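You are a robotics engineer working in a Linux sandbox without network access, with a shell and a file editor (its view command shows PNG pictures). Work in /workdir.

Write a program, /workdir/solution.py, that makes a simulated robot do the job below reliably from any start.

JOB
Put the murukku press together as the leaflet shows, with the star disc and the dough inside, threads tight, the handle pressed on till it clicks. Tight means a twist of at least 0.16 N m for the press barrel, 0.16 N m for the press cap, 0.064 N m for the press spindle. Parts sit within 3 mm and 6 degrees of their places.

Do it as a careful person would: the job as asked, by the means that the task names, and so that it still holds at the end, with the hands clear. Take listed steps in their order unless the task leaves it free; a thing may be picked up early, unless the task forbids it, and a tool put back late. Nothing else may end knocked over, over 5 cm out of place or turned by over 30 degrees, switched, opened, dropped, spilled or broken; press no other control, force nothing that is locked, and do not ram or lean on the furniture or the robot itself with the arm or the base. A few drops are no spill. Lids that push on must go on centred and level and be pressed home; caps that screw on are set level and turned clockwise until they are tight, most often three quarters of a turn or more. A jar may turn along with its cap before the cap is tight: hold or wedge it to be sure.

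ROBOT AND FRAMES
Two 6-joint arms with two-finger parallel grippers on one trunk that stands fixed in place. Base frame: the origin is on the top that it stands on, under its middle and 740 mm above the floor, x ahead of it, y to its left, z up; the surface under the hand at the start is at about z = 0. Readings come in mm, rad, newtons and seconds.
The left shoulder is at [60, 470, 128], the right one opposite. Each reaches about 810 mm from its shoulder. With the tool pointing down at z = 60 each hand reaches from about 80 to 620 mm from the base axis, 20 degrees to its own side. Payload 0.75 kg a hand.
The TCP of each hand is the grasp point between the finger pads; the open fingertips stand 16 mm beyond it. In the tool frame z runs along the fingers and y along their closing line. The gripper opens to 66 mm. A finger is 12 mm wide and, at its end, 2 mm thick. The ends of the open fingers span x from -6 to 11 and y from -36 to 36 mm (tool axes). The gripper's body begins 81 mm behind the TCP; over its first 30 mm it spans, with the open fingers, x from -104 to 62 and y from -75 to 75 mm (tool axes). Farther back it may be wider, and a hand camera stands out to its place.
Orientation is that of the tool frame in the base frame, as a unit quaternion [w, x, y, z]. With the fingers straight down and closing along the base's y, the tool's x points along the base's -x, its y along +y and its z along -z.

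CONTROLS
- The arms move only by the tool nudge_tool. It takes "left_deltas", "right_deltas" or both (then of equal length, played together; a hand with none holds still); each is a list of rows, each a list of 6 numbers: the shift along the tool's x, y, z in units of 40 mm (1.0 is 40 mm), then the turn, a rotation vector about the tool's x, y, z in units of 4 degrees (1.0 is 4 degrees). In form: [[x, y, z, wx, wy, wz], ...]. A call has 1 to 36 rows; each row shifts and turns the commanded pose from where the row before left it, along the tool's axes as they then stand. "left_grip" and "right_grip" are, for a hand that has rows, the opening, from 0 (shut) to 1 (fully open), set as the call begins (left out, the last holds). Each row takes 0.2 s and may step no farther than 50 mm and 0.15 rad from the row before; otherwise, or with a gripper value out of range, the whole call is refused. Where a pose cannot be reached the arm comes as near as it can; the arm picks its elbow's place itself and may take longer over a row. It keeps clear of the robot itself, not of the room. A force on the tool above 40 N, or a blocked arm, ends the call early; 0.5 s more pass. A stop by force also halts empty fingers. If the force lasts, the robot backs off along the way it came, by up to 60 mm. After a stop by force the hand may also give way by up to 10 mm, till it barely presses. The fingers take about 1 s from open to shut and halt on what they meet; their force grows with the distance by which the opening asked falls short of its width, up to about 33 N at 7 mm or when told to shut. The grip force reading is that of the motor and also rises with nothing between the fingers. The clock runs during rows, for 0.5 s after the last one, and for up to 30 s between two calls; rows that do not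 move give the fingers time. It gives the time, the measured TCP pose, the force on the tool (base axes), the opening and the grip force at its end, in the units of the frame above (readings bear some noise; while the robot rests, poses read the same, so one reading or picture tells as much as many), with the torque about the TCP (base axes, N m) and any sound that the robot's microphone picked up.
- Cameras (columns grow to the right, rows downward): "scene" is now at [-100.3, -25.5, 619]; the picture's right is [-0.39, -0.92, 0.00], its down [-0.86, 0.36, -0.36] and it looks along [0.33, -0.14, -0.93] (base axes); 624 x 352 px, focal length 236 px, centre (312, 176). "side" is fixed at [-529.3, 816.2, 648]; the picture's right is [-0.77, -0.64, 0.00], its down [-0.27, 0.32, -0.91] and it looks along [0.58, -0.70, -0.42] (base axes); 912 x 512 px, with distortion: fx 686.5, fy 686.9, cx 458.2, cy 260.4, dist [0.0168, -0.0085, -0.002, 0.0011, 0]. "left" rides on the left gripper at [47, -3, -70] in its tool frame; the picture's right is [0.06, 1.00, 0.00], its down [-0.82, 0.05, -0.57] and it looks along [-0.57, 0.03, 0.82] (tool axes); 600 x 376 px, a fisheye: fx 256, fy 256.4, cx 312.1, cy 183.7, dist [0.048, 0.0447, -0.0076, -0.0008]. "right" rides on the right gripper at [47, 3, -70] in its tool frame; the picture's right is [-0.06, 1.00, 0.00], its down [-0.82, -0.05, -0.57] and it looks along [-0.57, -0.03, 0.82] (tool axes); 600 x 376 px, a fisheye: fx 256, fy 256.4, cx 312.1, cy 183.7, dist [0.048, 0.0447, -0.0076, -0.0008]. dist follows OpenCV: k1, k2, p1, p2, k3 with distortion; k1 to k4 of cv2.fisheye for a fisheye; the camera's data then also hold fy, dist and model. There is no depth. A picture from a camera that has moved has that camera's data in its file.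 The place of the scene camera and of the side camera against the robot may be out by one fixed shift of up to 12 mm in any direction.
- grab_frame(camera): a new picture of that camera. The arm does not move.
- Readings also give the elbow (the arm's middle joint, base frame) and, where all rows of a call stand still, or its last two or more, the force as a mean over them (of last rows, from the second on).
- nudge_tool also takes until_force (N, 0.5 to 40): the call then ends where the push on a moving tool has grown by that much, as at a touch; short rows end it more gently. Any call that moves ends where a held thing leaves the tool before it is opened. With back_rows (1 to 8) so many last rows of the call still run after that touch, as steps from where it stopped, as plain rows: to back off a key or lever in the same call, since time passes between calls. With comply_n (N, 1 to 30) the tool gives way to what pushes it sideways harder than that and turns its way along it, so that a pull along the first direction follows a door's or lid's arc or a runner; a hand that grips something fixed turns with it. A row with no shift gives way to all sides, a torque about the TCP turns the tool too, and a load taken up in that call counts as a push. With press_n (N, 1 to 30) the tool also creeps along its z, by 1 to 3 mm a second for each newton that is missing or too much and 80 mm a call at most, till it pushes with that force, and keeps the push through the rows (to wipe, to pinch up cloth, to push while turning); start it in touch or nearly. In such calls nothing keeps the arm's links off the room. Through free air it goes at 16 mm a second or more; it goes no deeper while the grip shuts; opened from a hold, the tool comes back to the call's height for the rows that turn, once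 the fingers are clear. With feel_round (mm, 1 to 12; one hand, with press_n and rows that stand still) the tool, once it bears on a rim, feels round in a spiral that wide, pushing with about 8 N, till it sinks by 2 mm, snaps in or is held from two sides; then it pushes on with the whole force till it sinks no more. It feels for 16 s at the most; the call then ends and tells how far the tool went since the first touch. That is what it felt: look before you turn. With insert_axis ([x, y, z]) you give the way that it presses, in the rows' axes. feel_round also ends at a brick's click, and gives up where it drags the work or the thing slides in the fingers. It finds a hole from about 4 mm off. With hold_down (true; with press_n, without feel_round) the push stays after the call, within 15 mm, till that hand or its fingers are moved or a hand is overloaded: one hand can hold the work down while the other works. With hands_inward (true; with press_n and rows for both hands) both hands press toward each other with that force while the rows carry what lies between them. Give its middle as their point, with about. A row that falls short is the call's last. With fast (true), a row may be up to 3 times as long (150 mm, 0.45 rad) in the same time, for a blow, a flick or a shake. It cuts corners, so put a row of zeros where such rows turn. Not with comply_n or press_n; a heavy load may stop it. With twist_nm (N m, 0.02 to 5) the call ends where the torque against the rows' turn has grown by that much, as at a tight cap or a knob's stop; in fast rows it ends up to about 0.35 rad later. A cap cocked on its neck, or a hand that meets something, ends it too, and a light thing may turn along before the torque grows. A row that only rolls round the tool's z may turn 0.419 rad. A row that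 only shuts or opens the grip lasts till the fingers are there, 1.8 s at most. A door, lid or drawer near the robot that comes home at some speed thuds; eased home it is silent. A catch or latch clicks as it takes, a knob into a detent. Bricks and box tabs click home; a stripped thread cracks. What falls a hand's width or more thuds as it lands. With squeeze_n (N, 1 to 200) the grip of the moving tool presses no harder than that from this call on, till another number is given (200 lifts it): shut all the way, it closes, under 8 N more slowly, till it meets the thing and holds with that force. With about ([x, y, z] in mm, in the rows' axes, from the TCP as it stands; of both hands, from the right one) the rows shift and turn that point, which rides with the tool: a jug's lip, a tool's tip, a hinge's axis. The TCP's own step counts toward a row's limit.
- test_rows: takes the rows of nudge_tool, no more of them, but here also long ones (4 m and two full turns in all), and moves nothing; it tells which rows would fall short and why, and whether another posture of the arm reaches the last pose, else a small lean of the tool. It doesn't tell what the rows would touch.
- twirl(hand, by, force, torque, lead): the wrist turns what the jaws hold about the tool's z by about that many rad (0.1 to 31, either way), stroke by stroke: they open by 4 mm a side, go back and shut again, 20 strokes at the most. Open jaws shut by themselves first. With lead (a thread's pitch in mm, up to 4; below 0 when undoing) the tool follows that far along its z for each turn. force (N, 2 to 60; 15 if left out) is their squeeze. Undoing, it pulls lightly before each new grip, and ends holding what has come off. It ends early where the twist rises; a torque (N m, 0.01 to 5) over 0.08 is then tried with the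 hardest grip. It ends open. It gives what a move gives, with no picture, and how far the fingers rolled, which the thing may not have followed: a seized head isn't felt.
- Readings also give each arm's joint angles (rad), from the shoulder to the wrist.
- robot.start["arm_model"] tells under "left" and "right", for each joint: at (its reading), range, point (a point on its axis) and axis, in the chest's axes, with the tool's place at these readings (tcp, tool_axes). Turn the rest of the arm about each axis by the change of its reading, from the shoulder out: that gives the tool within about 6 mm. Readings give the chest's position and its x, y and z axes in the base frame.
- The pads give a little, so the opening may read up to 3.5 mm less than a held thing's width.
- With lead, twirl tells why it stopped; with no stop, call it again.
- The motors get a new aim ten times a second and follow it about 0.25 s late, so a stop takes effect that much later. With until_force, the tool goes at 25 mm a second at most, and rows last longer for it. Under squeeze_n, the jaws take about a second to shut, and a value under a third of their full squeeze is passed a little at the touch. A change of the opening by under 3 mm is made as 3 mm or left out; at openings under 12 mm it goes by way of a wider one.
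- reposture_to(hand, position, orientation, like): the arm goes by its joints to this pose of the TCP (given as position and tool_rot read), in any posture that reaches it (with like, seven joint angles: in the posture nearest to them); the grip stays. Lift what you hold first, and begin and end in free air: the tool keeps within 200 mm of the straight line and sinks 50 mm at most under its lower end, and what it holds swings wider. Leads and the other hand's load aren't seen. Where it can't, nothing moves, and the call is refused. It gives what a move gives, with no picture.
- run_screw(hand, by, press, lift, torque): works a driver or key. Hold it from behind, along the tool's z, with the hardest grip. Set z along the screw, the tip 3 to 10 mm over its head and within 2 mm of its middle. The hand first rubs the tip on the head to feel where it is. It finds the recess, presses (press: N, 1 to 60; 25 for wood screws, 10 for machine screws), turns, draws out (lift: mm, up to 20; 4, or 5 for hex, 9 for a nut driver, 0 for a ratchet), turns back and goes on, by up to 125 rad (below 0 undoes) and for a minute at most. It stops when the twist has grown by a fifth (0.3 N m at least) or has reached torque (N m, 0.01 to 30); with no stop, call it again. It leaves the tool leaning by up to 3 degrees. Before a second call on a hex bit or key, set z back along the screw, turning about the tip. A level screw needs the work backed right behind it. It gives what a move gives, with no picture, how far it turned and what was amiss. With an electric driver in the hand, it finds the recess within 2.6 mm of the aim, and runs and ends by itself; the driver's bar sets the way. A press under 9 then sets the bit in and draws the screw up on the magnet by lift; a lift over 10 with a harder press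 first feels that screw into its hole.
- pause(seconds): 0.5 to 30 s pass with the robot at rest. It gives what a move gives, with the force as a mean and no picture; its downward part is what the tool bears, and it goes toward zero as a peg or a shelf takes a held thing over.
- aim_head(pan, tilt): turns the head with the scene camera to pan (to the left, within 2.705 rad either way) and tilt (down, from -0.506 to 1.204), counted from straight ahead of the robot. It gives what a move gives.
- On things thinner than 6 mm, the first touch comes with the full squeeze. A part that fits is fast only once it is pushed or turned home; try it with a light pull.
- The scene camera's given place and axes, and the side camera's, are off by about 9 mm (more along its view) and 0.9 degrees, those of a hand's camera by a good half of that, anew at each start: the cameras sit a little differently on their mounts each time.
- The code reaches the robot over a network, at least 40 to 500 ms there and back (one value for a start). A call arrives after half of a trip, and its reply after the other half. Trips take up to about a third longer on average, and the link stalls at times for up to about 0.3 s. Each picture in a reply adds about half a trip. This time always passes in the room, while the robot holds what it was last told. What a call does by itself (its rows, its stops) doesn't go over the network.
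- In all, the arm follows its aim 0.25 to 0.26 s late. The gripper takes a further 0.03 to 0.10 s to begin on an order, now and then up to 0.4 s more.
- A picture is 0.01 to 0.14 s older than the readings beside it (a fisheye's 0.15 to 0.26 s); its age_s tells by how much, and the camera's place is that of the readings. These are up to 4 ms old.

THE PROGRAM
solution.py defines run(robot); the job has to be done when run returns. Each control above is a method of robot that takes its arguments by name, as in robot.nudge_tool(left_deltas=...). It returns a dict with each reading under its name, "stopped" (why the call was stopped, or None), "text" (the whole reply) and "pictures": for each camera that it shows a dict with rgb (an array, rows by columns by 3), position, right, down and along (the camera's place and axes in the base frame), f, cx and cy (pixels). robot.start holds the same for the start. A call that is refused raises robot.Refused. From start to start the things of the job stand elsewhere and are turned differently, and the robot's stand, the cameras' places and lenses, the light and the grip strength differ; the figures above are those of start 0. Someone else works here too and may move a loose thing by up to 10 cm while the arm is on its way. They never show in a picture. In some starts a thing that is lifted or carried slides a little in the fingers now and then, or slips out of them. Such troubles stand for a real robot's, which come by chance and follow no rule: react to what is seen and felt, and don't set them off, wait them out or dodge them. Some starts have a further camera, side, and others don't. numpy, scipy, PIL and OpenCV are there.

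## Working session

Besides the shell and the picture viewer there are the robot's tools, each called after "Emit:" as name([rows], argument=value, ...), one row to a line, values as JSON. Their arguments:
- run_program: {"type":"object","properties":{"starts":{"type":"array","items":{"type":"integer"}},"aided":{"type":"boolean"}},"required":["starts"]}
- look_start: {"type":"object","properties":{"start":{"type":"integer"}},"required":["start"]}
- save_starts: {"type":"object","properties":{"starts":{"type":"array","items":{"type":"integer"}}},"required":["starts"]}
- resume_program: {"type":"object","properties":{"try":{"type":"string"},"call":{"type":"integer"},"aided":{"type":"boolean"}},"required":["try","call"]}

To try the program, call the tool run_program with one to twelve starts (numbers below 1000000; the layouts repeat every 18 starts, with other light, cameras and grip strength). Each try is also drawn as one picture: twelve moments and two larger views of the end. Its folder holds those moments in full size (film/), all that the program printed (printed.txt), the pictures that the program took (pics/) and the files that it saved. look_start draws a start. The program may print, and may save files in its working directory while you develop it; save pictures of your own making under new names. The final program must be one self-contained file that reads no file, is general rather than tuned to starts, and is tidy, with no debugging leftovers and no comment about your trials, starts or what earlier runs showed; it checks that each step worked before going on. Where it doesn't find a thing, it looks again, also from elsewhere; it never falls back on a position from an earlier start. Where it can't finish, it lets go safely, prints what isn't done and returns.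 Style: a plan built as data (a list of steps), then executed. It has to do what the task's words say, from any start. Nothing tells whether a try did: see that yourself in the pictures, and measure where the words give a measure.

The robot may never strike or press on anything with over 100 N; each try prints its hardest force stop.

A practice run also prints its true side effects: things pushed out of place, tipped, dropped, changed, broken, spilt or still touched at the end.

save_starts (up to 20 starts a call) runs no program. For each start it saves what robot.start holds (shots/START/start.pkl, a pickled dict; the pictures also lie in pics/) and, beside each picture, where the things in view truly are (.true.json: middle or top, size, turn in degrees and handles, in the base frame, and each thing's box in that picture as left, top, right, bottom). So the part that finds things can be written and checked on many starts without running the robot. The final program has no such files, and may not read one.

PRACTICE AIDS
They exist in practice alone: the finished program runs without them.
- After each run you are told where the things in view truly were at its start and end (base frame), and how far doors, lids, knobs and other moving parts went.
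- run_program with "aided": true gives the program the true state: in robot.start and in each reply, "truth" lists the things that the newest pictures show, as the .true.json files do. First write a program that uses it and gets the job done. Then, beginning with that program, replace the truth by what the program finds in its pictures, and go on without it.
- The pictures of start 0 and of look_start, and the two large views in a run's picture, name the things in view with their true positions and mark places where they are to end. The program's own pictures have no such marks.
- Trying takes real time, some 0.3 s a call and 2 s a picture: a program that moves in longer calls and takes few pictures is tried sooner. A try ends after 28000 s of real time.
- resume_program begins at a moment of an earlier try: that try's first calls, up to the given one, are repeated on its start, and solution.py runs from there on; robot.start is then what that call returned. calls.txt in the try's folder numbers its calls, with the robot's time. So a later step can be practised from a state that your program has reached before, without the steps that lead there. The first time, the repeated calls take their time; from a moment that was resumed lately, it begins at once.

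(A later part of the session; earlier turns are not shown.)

View /workdir/v/a.png

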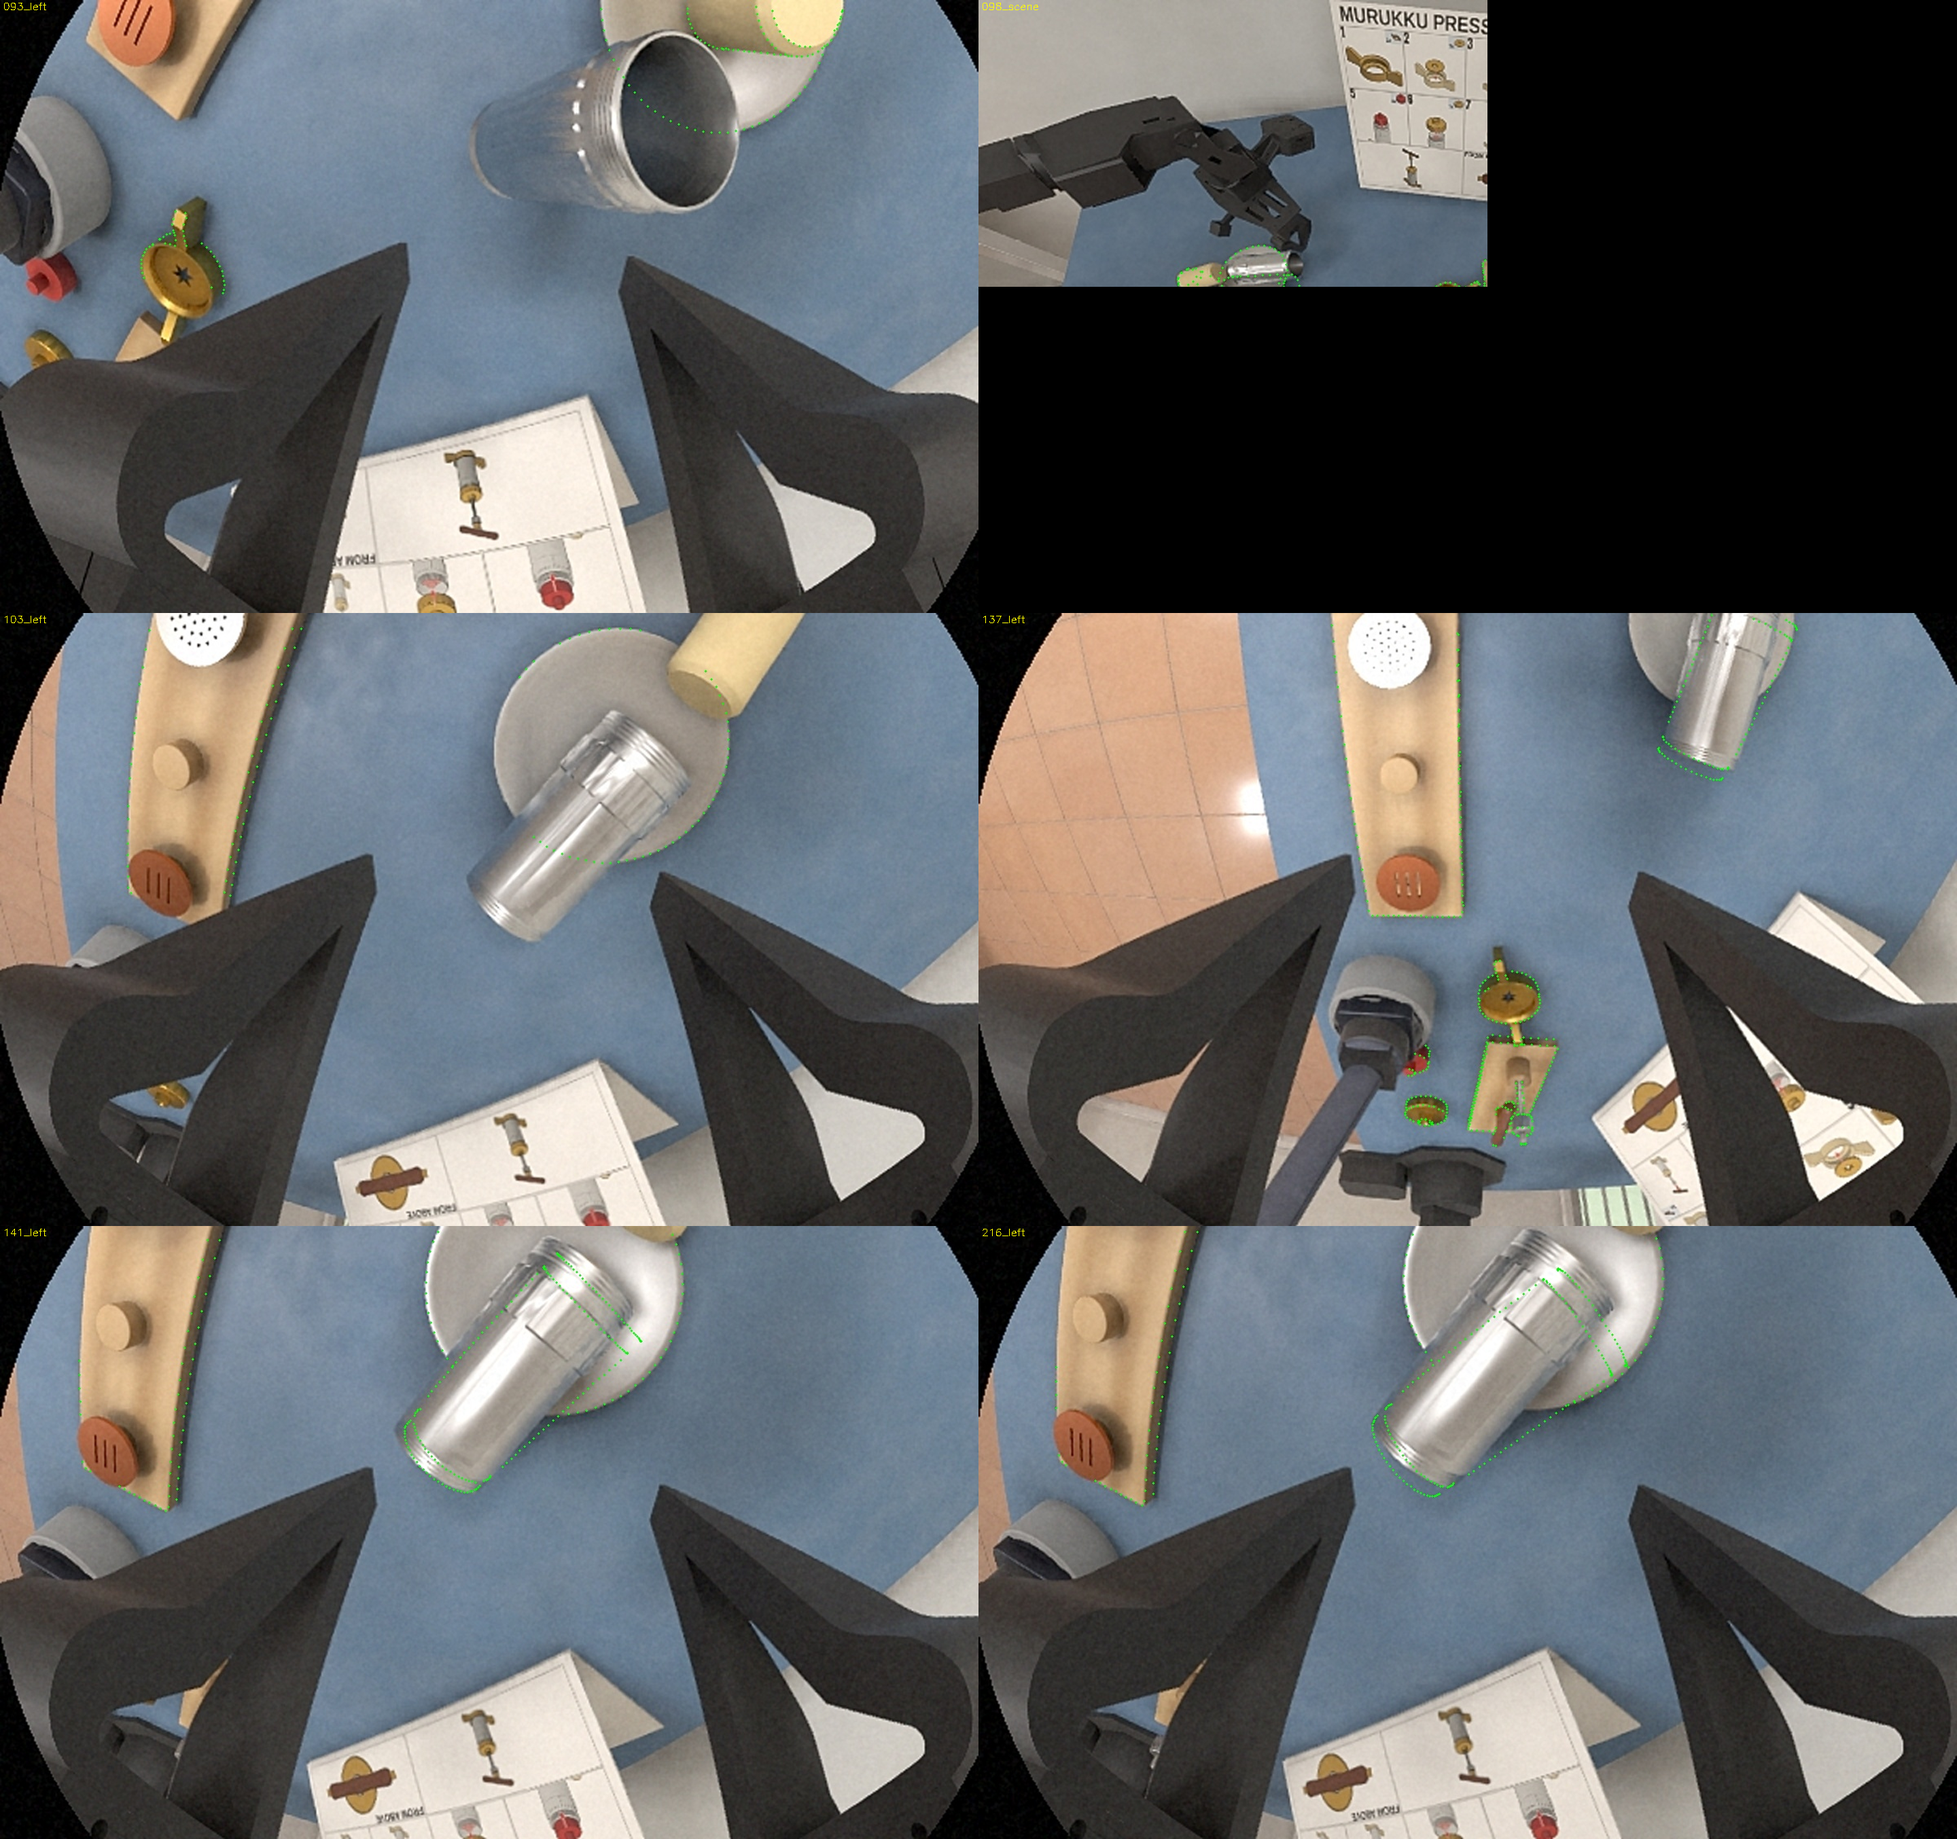

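```bash
cd /workdir && cat src/50_world.py
```

```text
class Links:
    """The chain of one arm, with estimated errors of its joint readings and of its base."""

    JOINTS = [0, 1, 3, 4, 5, 6]
    CRANK = 0.196   # the line from shoulder to elbow leans so far when the shoulder reads 0

    def __init__(self, belief, model, chest):
        self.belief = belief
        self.block = belief.add(np.r_[np.array([1.5, 0.9, 0.9, 3, 2.2, 2.4]) * DEG, 6, 6, 6])
        self.zero, self.limits, points, axes = (np.array(model[key])[self.JOINTS]
                                                for key in ("at", "range", "point", "axis"))
        self.points, self.axes = points + chest, unit(axes)
        self.tool = Pose(model["tcp"] + chest, Rotation.from_matrix(np.transpose(model["tool_axes"])).as_matrix())
        self.clockwise = np.sign(self.axes[5] @ self.tool.R[:, 2])
        self.read = self.zero

    @property
    def offsets(self):
        return self.belief.x[self.block][:6]

    @property
    def shift(self):
        return self.belief.x[self.block][6:]

    def forward(self, angles):
        """The tool's pose, and a point on each joint's axis, and the axes, without any errors."""
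        link, points, axes = Pose(), [], []
        for point, axis, angle in zip(self.points, self.axes, angles - self.zero):
            points.append(link @ point)
            axes.append(link.R @ axis)
            turn = rot(axis * angle)
            link = link @ Pose(point - turn @ point, turn)
        return link @ self.tool, np.array(points), np.array(axes)

    def rates(self, angles):
        tool, points, axes = self.forward(angles)
        return tool, np.vstack([np.cross(axes, tool.p - points).T, axes.T])

    def guess(self, pose):
        """Rough joint angles for a pose, with the elbow up; None if it is out of reach."""
        shoulder, elbow, wrist = self.points[[1, 2, 4]]
        dx, dy, dz = way = pose @ self.tool.local(wrist) - shoulder
        a, b, c = norm(np.array([elbow - shoulder, wrist - elbow, way]))
        if not abs(a - b) < c < a + b:
            return None
        slope = np.arctan2(np.hypot(dx, dy), dz)
        upper = slope - np.arccos((a * a + c * c - b * b) / (2 * a * c)) - self.CRANK
        fore = slope + np.arccos((b * b + c * c - a * a) / (2 * b * c))
        angles = np.array([np.arctan2(dy, dx) * self.axes[0, 2], upper, fore - upper, 0, 0, 0])
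        R = self.forward(angles)[0].R.T @ pose.R
        angles[3:] = (self.clockwise * np.arctan2(R[1, 2], R[0, 2]), np.arccos(np.clip(R[2, 2], -1, 1)),
                      self.clockwise * np.arctan2(R[2, 1], -R[2, 0]))
        return angles

    def inverse(self, pose, angles):
        """Joint angles for a pose, near to the given ones; None if it is out of reach."""
        weights = np.repeat([1, 200], 3)
        for _ in range(40):
            tool, J = self.rates(angles)
            J, miss = J * weights[:, None], tool.step_to(pose) * weights
            if norm(miss) < 0.003:
                return angles
            step = np.linalg.solve(J.T @ J + np.eye(6), J.T @ miss)
            angles = angles + step / max(1, abs(step).max() / 0.5)
        return None

    @property
    def pose(self):
        return self.forward(self.read + self.offsets)[0].shifted(self.shift)

    def jacobian(self):
        _, points, axes = self.forward(self.read + self.offsets)
        J = self.belief.jacobian()
        J[:, self.block] = np.c_[np.vstack([np.cross(points + self.shift, axes).T, axes.T]), np.eye(6, 3)]
        return J

    def body(self, angles):
        """Base, upper arm and forearm as solids in the base frame."""
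        points = self.forward(angles)[1] + self.shift
        solids = [Tube(0, 105, 0, 25, Pose(points[0] * (1, 1, 0))), Tube(0, 70, 0, 150, Pose(points[0] * (1, 1, 0)))]
        for a, b, radius in ((points[1], points[2], 40), (points[2], points[4], 40),
                             (0.4 * points[2] + 0.6 * points[4], points[4], 54)):
            turn = Rotation.align_vectors([b - a], [EZ])[0].as_matrix()
            solids.append(Tube(0, radius, -20, norm(b - a) + 20, Pose(a, turn)))
        return Shape(0, solids)


class Hand(Frame):
    """The tool's true frame. Its own correction is the play that differs from pose to pose."""

    PLAY = spread(0.9, tilt=0.25)

    def __init__(self, belief, side, start):
        self.side = side
        self.links = Links(belief, start["arm_model"][side], np.array(start["chest position"]))
        super().__init__(belief, Pose(), self.PLAY, self.links)
        self.held, self.held_width, self.held_at = None, 0.0, None
        self.take_readings(start)
        mount = self.links.forward(self.links.read)[0].inv() @ Picture(side, start["pictures"][side]).given
        self.camera = Frame(belief, mount, spread(5, tilt=0.6), self)
        self.fingers = Thing(belief, "fingers", None)
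        self.fingers.put(Pose(), spread(0.15), self)
        self.camera_checked = False

    @property
    def lost_hold(self):
        return self.held is not None and self.width < self.held_width - 5

    @property
    def load_slid(self):
        return self.held is not None and norm(self.held.own.inv().p - self.held_at) > 4

    def hold(self, thing):
        thing.attach(self)
        self.held, self.held_width, self.held_at = thing, self.width, thing.own.inv().p
        tilt = 3 if thing.fallen else 0.7
        thing.loosen(spread(1, 0.5, tilt, 2 * bool(thing.shape.period)), about=self.held_at)
        thing.as_found = thing.fallen = False
        if thing.name == "dough":
            thing.base = thing.base @ upright((0, 0, 0), wrap(thing.own.inv().yaw, np.pi))
            thing.shape = Squashed(thing.shape, self.width / 37.8)

    def release(self):
        thing, self.held = self.held, None
        thing.shape = SHAPES[thing.name]
        return thing

    def take_readings(self, reply):
        links = self.links
        w, x, y, z = reply[self.side + "_tool_rot"]
        read = Pose(reply[self.side + "_position"], Rotation.from_quat([x, y, z, w]).as_matrix())
        angles = np.array(reply[self.side + "_joint angles"])[links.JOINTS]
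        # The position is given more finely than the joint angles.
        tool, J = links.rates(angles)
        weights = np.repeat([1 / 0.08, 1 / 0.0008], 3)
        J, miss = J * weights[:, None], tool.step_to(read) * weights
        angles = angles + np.linalg.solve(J.T @ J + np.eye(6) / 0.0004 ** 2, J.T @ miss)
        keep = np.exp(-max(norm(angles - links.read) - 0.003, 0) / 0.6)
        self.fade(keep, self.PLAY * np.sqrt(1 - keep ** 2))
        links.read, self.width = angles, reply[self.side + "_width"]


class World:
    """Where everything is, as far as the pictures tell."""

    MATCH, DISCOVERY, SURE = 0.8, 1.15, 1.35    # matches of colours and edges together, 2 at the most
    FITTING, UNMOVED = 0.35, 0.47               # shares of an outline
    SUPPORTS = "saucer", "disc holder", "spindle holder"
    STANDS_ON = {"disc": ("disc holder", 26, 100), "handle": ("spindle holder", 12, 50), "dough": (None, 5, 480)}

    def __init__(self, start):
        self.belief = Belief()
        self.hands = {side: Hand(self.belief, side, start) for side in SIDE}
        self.scene = Frame(self.belief, Picture("scene", start["pictures"]["scene"]).given, spread(12, tilt=0.9))
        self.things = {name: Thing(self.belief, name, shape) for name, shape in SHAPES.items()}
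        self.table_colours = {}
        self.heard = ""

    def __getitem__(self, name):
        return self.things[name]

    def known(self):
        return [thing for thing in self.things.values() if thing.base]

    def camera(self, picture):
        return self.scene if picture.camera == "scene" else self.hands[picture.camera].camera

    def blockers(self, picture, but=()):
        blockers = [(thing.shape, thing.pose) for thing in self.known() if thing not in but] + [(MAST, Pose())]
        for hand in self.hands.values():
            blockers.append((hand.links.body(hand.links.read + hand.links.offsets), Pose()))
            if hand.side != picture.camera:
                blockers.append((hand_shape(round(hand.width)), hand.pose))
        return blockers

    def group(self, thing):
        """A thing and all that has been put into it."""
        return [thing] + [other for other in self.known() if other.parent is thing]

    def standing(self, but=()):
        but = [*but, *(hand.held for hand in self.hands.values())]
        return [(MAST, Pose())] + [(thing.shape, thing.pose) for thing in self.known() if thing not in but]

    def ground(self, points):
        """Height of the table, or of the saucer or holder, under each of some points."""
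        heights = np.zeros(len(points))
        for support in (self[name] for name in self.SUPPORTS if self[name].base):
            feet = support.pose.local(points) * (1, 1, 0)
            for solid in support.shape.solids:
                if solid is not PEG:
                    under = solid.cuts(feet, feet + 50 * EZ, 0)
                    heights[under] = np.maximum(heights[under], support.pose.p[2] + solid.top)
        return heights

    def obstacles(self, hand, but=()):
        """What a hand has to keep clear of."""
        other = self.hands["left" if hand.side == "right" else "right"]
        load = [(other.held.shape, other.held.pose)] if other.held and other.held not in but else []
        return self.standing(but) + load + [
            (hand_shape(round(other.width)), other.pose),
            (other.links.body(other.links.read + other.links.offsets), Pose()),
            (ARM_BASE, Pose(hand.links.points[0] * (1, 1, 0)))]

    def develop(self, camera, data):
        """Make a Picture; a hand's own fingers first tell how its camera sits, then are left out."""
        picture = Picture(camera, data, self.table_colours.get(camera))
        self.table_colours[camera] = picture.table_colour
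        hand = self.hands.get(camera)
        if hand:
            if not hand.camera_checked and hand.width > 64 and not hand.held:
                hand.fingers.shape = open_fingers(hand.width)
                hand.camera_checked = bool(self.fit(picture, [hand.fingers], []))
            for outline in finger_outlines(hand.width + 2 * bool(hand.held)):
                picture.blank(hand.camera.own.local(outline))
        return picture

    def update(self, picture, sought=()):
        """Take in a picture, and follow up what has slid or been moved. Gives the things that it confirms."""
        hand = self.hands.get(picture.camera)
        if hand and hand.held:
            self.allow_for_sliding(hand.held, picture)
        things = [thing for thing in self.known() if thing.shape.outlines and not thing.enclosed]
        loose = [thing for thing in things if thing.parent is self.belief]
        for thing in loose:
            if hand is None or any(member in sought for member in self.group(thing)):
                self.follow(thing, picture)
        things = [thing for thing in things if not (thing.fallen and thing.missed)]
        seen = self.fit(picture, things, self.blockers(picture))
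        for thing in loose:
            group = self.group(thing)
            thing.missed = not any(member in seen for member in group) and any(member.missed for member in group)
        return seen

    def matches(self, thing, picture):
        """How well a picture shows a thing and its contents, as far as it should show them."""
        camera, blockers = self.camera(picture), self.blockers(picture)
        sights = [Sight(member, picture, camera, blockers) for member in self.group(thing) if not member.enclosed]
        return [sight.search()[1] for sight in sights if sight.telling]

    def allow_for(self, thing, picture, loosen):
        """Loosen a thing if it shows clearly better a little off its place. Gives the better match."""
        near, tight = self.matches(thing, picture), self.belief.P.copy()
        if not near:
            return None
        loosen()
        far = self.matches(thing, picture)
        if np.mean(far) < np.mean(near) + 0.1:
            self.belief.P = tight
        return max(np.mean(near), np.mean(far))

    def allow_for_sliding(self, held, picture):
        """Loosen a held thing if its outline no longer fits and it shows better a little off its place."""
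        sight = Sight(held, picture, self.camera(picture), self.blockers(picture))
        if sight.telling and sight.fitting_after(sight.search()[0]) < self.UNMOVED:
            sigma = spread(2.5, 5, 3, 5 * bool(held.shape.period))
            self.allow_for(held, picture, lambda: held.loosen(sigma, about=held.own.inv().p))

    def follow(self, thing, picture):
        """Seek a thing round its place if it does not show well there."""
        if thing.fallen and thing.missed:
            self.seek_again(thing, picture, 250)
            return
        match = self.allow_for(thing, picture, lambda: thing.unsettle(6, 8))
        if thing.missed if match is None else match < self.SURE:
            self.seek_again(thing, picture, least=(match or 0) + 0.2)

    def fit(self, picture, things, blockers):
        """Correct the belief by the outlines of some things. Gives those that fit."""
        belief, camera = self.belief, self.camera(picture)
        prior = belief.x.copy(), belief.P.copy()
        sights = [Sight(thing, picture, camera, blockers) for thing in things]
        found = []
        for first in sorted(sights, key=lambda sight: -sight.coverage * len(sight.X)):
            thing = first.thing
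            sight = Sight(thing, picture, camera, blockers) if first.telling else first
            if sight.telling:
                step, match = sight.search()
                if match > self.MATCH:
                    belief.update([sight.rough_evidence(step)])
                    found.append(thing)
                elif sight.coverage > 0.6:
                    thing.missed = True
        while True:
            sights = [Sight(thing, picture, camera, blockers) for thing in found]
            sights = [sight for sight in sights if len(sight.X) >= 10]
            for reach in (4, 3, 2, 2, 2):
                belief.update([sight.edge_evidence(reach) for sight in sights], prior)
            found = [sight.thing for sight in sights if sight.fitting > self.FITTING]
            if len(found) == len(sights):
                break
        for thing in found:
            thing.missed = False
        return found

    def likely_poses(self, thing, shape, picture, spots):
        """The few poses, resting on some of the spots, whose colours match the picture best."""
        eye, leaflet = self.camera(picture).pose, self["leaflet"]
        patches = shape.patches if thing.as_found else shape.own
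        spots = spots[picture.over_table(picture.project(eye.local(spots)))]
        if leaflet.base:
            # What shows against the leaflet may be one of its drawings.
            behind = 2 * (spots + shape.rest @ shape.middle) - eye.p
            spots = spots[~leaflet.shape.cuts(leaflet.pose.local(behind), leaflet.pose.local(eye.p)[None])]
        if isinstance(shape, Toppled):
            near = picture.project(eye.local(spots[:, None] + circle(18, (shape.rest @ shape.middle)[2], 12)))
            spots = spots[picture.sample(picture.material(patches[0][0]), near).max(1) > 0.5]
            yaws = np.arange(0, 360, 7.5) * DEG
        elif shape.period:
            yaws = np.arange(-90, 90, 7.5) * DEG
        else:
            yaws = [thing.pose.yaw if thing.base else 0.0]
        candidates = []
        for yaw in yaws:
            left, merit, turn = spots, np.zeros(len(spots)), upright((0, 0, 0), yaw) @ shape.rest
            for material, points in patches:
                pixels = picture.project(eye.local(left)[:, None] + (turn @ points[::1 + len(points) // 13]) @ eye.R)
                merit = merit + np.log(0.1 + picture.sample(picture.material(material), pixels).mean(1))
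                keep = np.argsort(-merit)[:max(300, (merit > merit.max(initial=-9) - 0.9).sum())]
                left, merit = left[keep], merit[keep]
            candidates += [(m, turn.shifted(p)) for m, p in zip(merit[:150], left)]
        poses = []
        for _, pose in sorted(candidates, key=lambda candidate: -candidate[0]):
            if len(poses) < 6 and all(norm(pose.p - other.p) > 20 for other in poses):
                poses.append(pose)
        return poses

    def perches(self, thing, shapes, picture):
        """Likely shapes and poses of a part that fell onto the press: in its place, or caught on the rim."""
        part = PARTS[thing.name]
        mouth = self[part.support].top
        yield shapes[0], upright((*mouth[:2], part.rest if part.turns else part.home))
        if thing.name == "piston":
            for yaw, tilt in itertools.product(range(0, 360, 20), (28, 50, 72, 94)):
                yield ASKEW, upright(mouth, yaw * DEG) @ Pose((4, 0, 2), rot(tilt * DEG * EY)) @ Pose(-ASKEW.middle)
        for shape in (shape for shape in shapes if shape.rest.tilt < 100 * DEG):
            for pose in self.likely_poses(thing, shape, picture, mouth + dots(30, 3))[:1]:
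                pivot = pose @ shape.middle
                axis = pose.R[:, 1] if isinstance(shape, Toppled) else unit(np.cross(EZ, pivot - mouth))
                for tilt in (0, -15, 15, -30, 30):
                    yield shape, Pose(pivot - abs(tilt) / 5 * EZ, rot(tilt * DEG * axis)) @ pose.shifted(-pivot)

    def discover(self, thing, picture, centre, reach, height=None, least=0):
        """Seek a thing round a centre, at a given height or on whatever is there. Tells if it was found."""
        camera, group, standing = self.camera(picture), self.group(thing), SHAPES[thing.name]
        blockers = self.blockers(picture, but=group)
        pitch = 6 if norm(standing.patches[0][1]).max() > 80 else 3
        spots = lattice(*[np.arange(c - reach, c + reach, pitch) for c in centre[:2]], [height or 0])
        spots = spots[norm(spots[:, :2] - centre[:2]) < reach]
        if height is None and thing.name not in self.SUPPORTS:
            spots[:, 2] = self.ground(spots)
        for other, at in () if height else blockers:
            spots = spots[other.distance(at.local(spots + 3 * EZ)) > -1]
        shapes = [standing] + (toppled(thing.name) if thing.fallen else [])
        if thing.name == "spindle":
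            # It stands nowhere but in its socket, and is too thin to be found from afar.
            shapes = shapes[1:] if picture.camera in SIDE else []
        candidates = [(shape, pose, None) for shape in shapes
                      for pose in self.likely_poses(thing, shape, picture, spots)]
        if thing.name == "spindle":
            candidates.append((standing, self["spindle holder"].pose @ SOCKET, (0.5, 2.5)))
        elif thing.fallen and picture.camera in SIDE and PARTS[thing.name].support in ("ring", "barrel"):
            candidates += [(shape, pose, (4, 7)) for shape, pose in self.perches(thing, shapes, picture)]
        if thing.fallen and thing.name != "barrel":
            least = max(least, self.SURE)
        best = max(least, self.DISCOVERY if standing.outlines else 0.5), None, None, None
        for shape, pose, known_play in candidates:
            match, pose, play = self.try_out(thing, shape, pose, known_play, picture, blockers)
            if thing.fallen and match > best[0] - 0.25:
                match, pose, play = self.try_out(thing, shape, pose, known_play, picture, blockers)
            match -= 0.04 * (shape is not standing)
            if match > best[0]:
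                best = match, shape, pose, play
        _, shape, pose, play = best
        if shape is None:
            return False
        if thing.base and shape.period == np.pi:
            pose = pose @ upright((0, 0, 0), np.pi * round((thing.pose.yaw - pose.yaw) / np.pi))
        if thing.name == "barrel" and shape is not standing:
            pose = max(pose, pose @ Pose(standing.height * EZ, rot(np.pi * EX)), key=lambda end: sum(
                picture.groove(camera.pose.inv() @ end, 25.3, z) for z in BARREL_GROOVES))
        thing.shape = shape
        thing.put(pose, np.zeros(6))
        thing.doubt(shape.swing(pose) * spread(40, *play, 10 * bool(shape.period)))
        thing.observe(camera, camera.pose.inv() @ pose, shape.swing(pose) * spread(3, 50, 30, 2))
        return True

    def try_out(self, thing, shape, pose, play, picture, blockers):
        """Match a thing near a pose. Gives the match, the best pose, and the play of its height and tilt."""
        if play is None:
            play = (3, 0.2) if thing.base and pose.p[2] > shape.rest.p[2] + 1 else (0.3, 0.2)
            if thing.fallen and shape is not SHAPES["handle"]:
                pose, leaning = self.settled(thing, shape, pose)
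                play = (2.5, 5) if leaning else play
        contents = [(member.shape, pose @ member.own) for member in self.group(thing)[1:]]
        sight = Sight(thing, picture, self.camera(picture), blockers + contents, shape, pose)
        if sight.coverage < 0.3 or not sight.patches:
            return 0, pose, play
        root = shape.swing(pose) * spread(5, max(play[0], 1), play[1], 6 * bool(shape.period))
        step, match = sight.search(root @ root.T)
        found = pose @ Pose().moved(step)
        if play[1] < 1:
            found = Pose((*found.p[:2], pose.p[2]), rot((found.step_to(pose)[3:]) * (1, 1, 0)) @ found.R)
        return match - 0.4 * (1 - sight.coverage) * thing.fallen, found, play

    def settled(self, thing, shape, pose):
        """How a thing would come to rest from a pose, and whether it then leans on or touches another."""
        middle, points = pose @ shape.middle, pose @ shape.surface
        ground = self.ground(points)
        if np.ptp(ground[points[:, 2] < points[:, 2].min() + 12]) > 0:
            levers = np.c_[(points - middle)[:, :2], np.ones(len(points))]
            x, y, rise = linprog(EZ, -levers, points[:, 2] - ground, bounds=[(-0.4, 0.4)] * 2 + [(None, None)]).x
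            return Pose(middle + rise * EZ, rot((y, -x, 0))) @ pose.shifted(-middle), True
        others = self.standing(self.group(thing))
        return pose, min(other.gap(at.local(points + 4 * EZ)) for other, at in others) < 3.5

    def seek_again(self, thing, picture, reach=130, least=0):
        """Seek a thing round the place where it was last. Tells if its outlines fit a new place."""
        belief, found = self.belief, False
        state = thing.shape, thing.base, belief.x.copy(), belief.P.copy()
        if self.discover(thing, picture, thing.middle, reach, least=least):
            moved = thing.shape, thing.base, belief.x.copy(), belief.P.copy()
            shown = [member for member in self.group(thing) if not member.enclosed]
            if found := bool(self.fit(picture, shown, self.blockers(picture))):
                state = moved
                for member in shown:
                    member.missed = False
        thing.shape, thing.base, belief.x, belief.P = state
        return found

    def take_stock(self, picture):
        """Seek all things that have not been found yet."""
        for name in ("leaflet", "disc holder", "spindle holder", "ring", "cap", "piston", "barrel", "dough",
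                     "saucer", "disc", "handle"):
            support, height, reach = self.STANDS_ON.get(name, (None, 0, 480))
            if self[name].base is None and (support is None or self[support].base):
                self.discover(self[name], picture, self[support].pose.p if support else (180, 0), reach, height)
        holder, handle, spindle = self["spindle holder"], self["handle"], self["spindle"]
        if spindle.base is None and handle.base:
            # The spindle is too thin to be found from afar; its socket lies opposite the handle.
            if holder.pose.local(handle.pose.p)[0] < 0:
                holder.base = holder.base @ upright((0, 0, 0), np.pi)
            spindle.put(SOCKET, spread(1.5, 0.5, 0.7, 0), holder)
```

```bash
cd /workdir && cat src/40_belief.py | sed -n 60,330p
```

```text
        pose = self.pose
        return np.linalg.solve(twists(pose.p, pose.R), self.jacobian() - other.jacobian())

    def fade(self, keep, sigma):
        belief = self.belief
        belief.x[self.block] *= keep
        belief.P[self.block] *= keep
        belief.P[:, self.block] *= keep
        belief.P[self.block, self.block] += np.diag(np.square(sigma))

    def put(self, base, sigma, parent=None):
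        self.base, self.parent = base, parent or self.belief
        self.fade(0, sigma)

    def loosen(self, sigma, about=(0, 0, 0)):
        """Add doubt in this frame's axes; the turns are about its point given by about."""
        self.doubt(twists(np.array(about, float)) * sigma)

    def doubt(self, steps):
        """Add independent doubts, one for each column of steps in this frame's axes."""
        G = np.kron(np.eye(2), self.own.R) @ steps
        self.belief.P[self.block, self.block] += G @ G.T

    def attach(self, parent):
        """Hang this frame on another one without changing what is known of it."""
        belief, pose = self.belief, self.pose
        F = np.eye(len(belief.x))
        F[self.block] = np.linalg.solve(twists(pose.p, parent.pose.R), self.jacobian() - parent.jacobian())
        belief.P = F @ belief.P @ F.T
        belief.x[self.block] = 0
        self.base, self.parent = parent.pose.inv() @ pose, parent

    def observe(self, other, pose, steps):
        """Take in that this frame has the given pose in the other, but for doubts given as for doubt."""
        error = (other.pose @ pose).step_to(self.pose).reshape(2, 3) @ self.pose.R
        N = np.linalg.inv(steps @ steps.T)
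        self.belief.update([(self.relative(other), N, N @ error.ravel())])


class Thing(Frame):
    def __init__(self, belief, name, shape):
        super().__init__(belief)
        self.name, self.shape = name, shape
        self.as_found = True    # what lies round it still looks as its shape tells
        self.enclosed = False   # shut away in the press
        self.missed = False     # the last picture of its place did not show it
        self.fallen = False     # it may lie anyhow

    @property
    def top(self):
        return self.pose @ (self.shape.height * EZ)

    @property
    def middle(self):
        return self.pose @ self.shape.middle

    def unsettle(self, across, turn=0):
        """Add the doubt that it may have been pushed along the table."""
        self.fade(1, spread(across, 0, 0, turn * bool(self.shape.period)))


class Sight:
    """What one picture should show of one thing. Points are in the thing's axes."""

    def __init__(self, thing, picture, camera, blockers, shape=None, pose=None):
        self.thing, self.picture, self.camera = thing, picture, camera
        shape, pose = shape or thing.shape, pose or thing.pose
        self.view = camera.pose.inv() @ pose
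        eye = self.view.inv().p
        self.pixel = norm(eye - shape.middle) / picture.focal[0]
        outlines = [outline(eye, 3 * self.pixel) for outline in shape.outlines] + [(np.zeros((0, 3)),) * 2]
        X, T = (np.vstack(part) for part in zip(*outlines))
        patches = shape.patches if thing.as_found else shape.own
        points = np.vstack([X] + [p for _, p in patches])
        seen = picture.shows(picture.project(self.view @ points))
        if seen.any():
            seen &= ~shape.cuts(points, eye[None])
            kinds = np.array([""] * len(X) + [material for material, p in patches for _ in p])
            around, brazen = np.char.startswith(kinds, "~"), np.isin(kinds, ("yellow", "brass")) & thing.fallen
            for other, at in blockers:
                if other is not shape:
                    into = at.inv() @ pose
                    ends, start = into @ points, (into @ eye)[None]
                    seen &= ~other.cuts(ends, start, 5 if thing.fallen else 0.3)
                    # A fallen thing's surroundings tell nothing before other things, nor its brass before theirs.
                    if around.any():
                        seen &= ~(around & other.cuts(ends + 60 * unit(ends - start), start))
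                    if brazen.any() and other.own and other.own[0][0] == "brass":
                        seen &= ~(brazen & other.cuts(ends + 60 * unit(ends - start), start, -1.5))
        seen_X, *seen_patches = np.split(seen, np.cumsum([len(X)] + [len(p) for _, p in patches])[:-1])
        self.patches = [(m, p[s]) for (m, p), s in zip(patches, seen_patches) if s.sum() >= 3]
        self.coverage = np.concatenate(seen_patches[:max(len(shape.own), 1)]).mean()
        outward = unit(np.cross(X - eye, T)) * self.pixel
        free = [~shape.cuts(2 * (X + d * outward) - eye, eye[None], 0) for d in (0.8, 3, -3)]
        seen_X &= free[0] | ~(free[1] | free[2])
        self.X, self.T = X[seen_X], T[seen_X]
        self.fitting = 0.0

    @property
    def telling(self):
        return self.coverage > 0.25 and len(self.X) >= 10 and bool(self.patches)

    def _pixels(self, points, steps):
        turns = self.view.R @ Rotation.from_rotvec(steps[:, 3:]).as_matrix()
        return self.picture.project(points @ turns.transpose(0, 2, 1) + (self.view @ steps[:, :3])[:, None])

    def colour_match(self, steps):
        """From 0 to 1, for each of some steps away from the expected pose."""
        picture = self.picture
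        shares = [picture.sample(picture.material(material), self._pixels(points, steps)).mean(1)
                  for material, points in self.patches] or [np.zeros(len(steps))]
        return np.exp(np.log(0.05 + 0.95 * np.array(shares)).mean(0))

    def edge_match(self, steps, blur=1):
        if len(self.X) < 8:
            return np.zeros(len(steps))
        some = slice(None, None, 1 + len(self.X) // 70)
        x, y = self.picture.across(self.view @ self.X[some], self.T[some] @ self.view.R.T)[2].T
        grain = self.picture.sample(self.picture.grain(blur), self._pixels(self.X[some], steps))
        return np.clip(grain[..., 0] * (x * x - y * y) + grain[..., 1] * 2 * x * y, -0.2, 1).mean(1)

    def search(self, covariance=None):
        """The step that matches best within a covariance, or else within the belief, and its match."""
        if covariance is None:
            J = self.thing.relative(self.camera)
            covariance = J @ self.thing.belief.P @ J.T
        random = np.random.default_rng(0)
        values, axes = np.linalg.eigh(covariance)
        root = (axes * np.sqrt(np.maximum(values, 0))).T
        probes = self.patches[0][1]
        width = norm(norm(self._pixels(probes, root) - self._pixels(probes, 0 * root)).mean(1))
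        best, scale = np.zeros((1, 6)), 1.4
        while True:
            count = 900 if scale > 1 else 300
            draws = best[random.integers(len(best), size=count)] + scale * random.normal(size=(count, 6))
            draws = np.vstack([best, draws])
            blur = 1 if scale * width < 5 else 2 if scale * width < 12 else 4
            merit = (self.colour_match(draws @ root) + self.edge_match(draws @ root, blur)
                     - 0.006 * (draws ** 2).sum(1))
            best = draws[np.argsort(-merit)[:12]]
            if scale * width < 1.2:
                step = best[:1] @ root
                return step[0], (self.colour_match(step) + self.edge_match(step))[0]
            scale *= 0.55

    def _evidence(self, X, planes, weights, soft=np.inf):
        view = self.camera.pose.inv() @ self.thing.pose
        points, normals = view @ X, planes @ view.R
        gain = self.picture.focal[0] / norm(points)
        miss = (planes * points).sum(1) * gain
        weights = weights / (1 + (miss / soft) ** 2) ** 2
        A = np.c_[normals * gain[:, None], np.cross(X, normals) * gain[:, None], np.ones(len(X))]
        N, gradient = A.T @ (A * weights[:, None]), A.T @ (miss * weights)
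        # Flaws of the shape and the edges' bias limit what a single picture can tell.
        limit = np.eye(7) + N * np.r_[spread(0.15 * self.pixel + 0.05, tilt=0.3), 0.3] ** 2
        N, gradient = np.linalg.solve(limit, N), np.linalg.solve(limit, gradient)
        return (self.thing.relative(self.camera), N[:6, :6], gradient[:6]), miss

    def rough_evidence(self, step):
        """That the outline shows, within a few pixels, as it would after this step."""
        some, view = np.linspace(0, len(self.X) - 1, 24).astype(int), self.view @ Pose().moved(step)
        planes = unit(np.cross(view @ self.X[some], self.T[some] @ view.R.T))
        return self._evidence(self.X[some], planes, np.full(len(planes), 1 / 9))[0]

    def fitting_after(self, step):
        """The share of the outline that has an edge within a pixel after a step."""
        view = self.view @ Pose().moved(step)
        planes, weights = self.picture.edges(view @ self.X, self.T @ view.R.T, 2)
        return np.mean((abs((planes * unit(view @ self.X)).sum(1)) * self.picture.focal[0] < 1) * weights)

    def edge_evidence(self, reach):
        self.view = self.camera.pose.inv() @ self.thing.pose
        planes, weights = self.picture.edges(self.view @ self.X, self.T @ self.view.R.T, reach)
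        evidence, miss = self._evidence(self.X, planes, weights, soft=0.7 * reach)
        self.fitting = np.mean((abs(miss) < 1) * weights)
        return evidence
```

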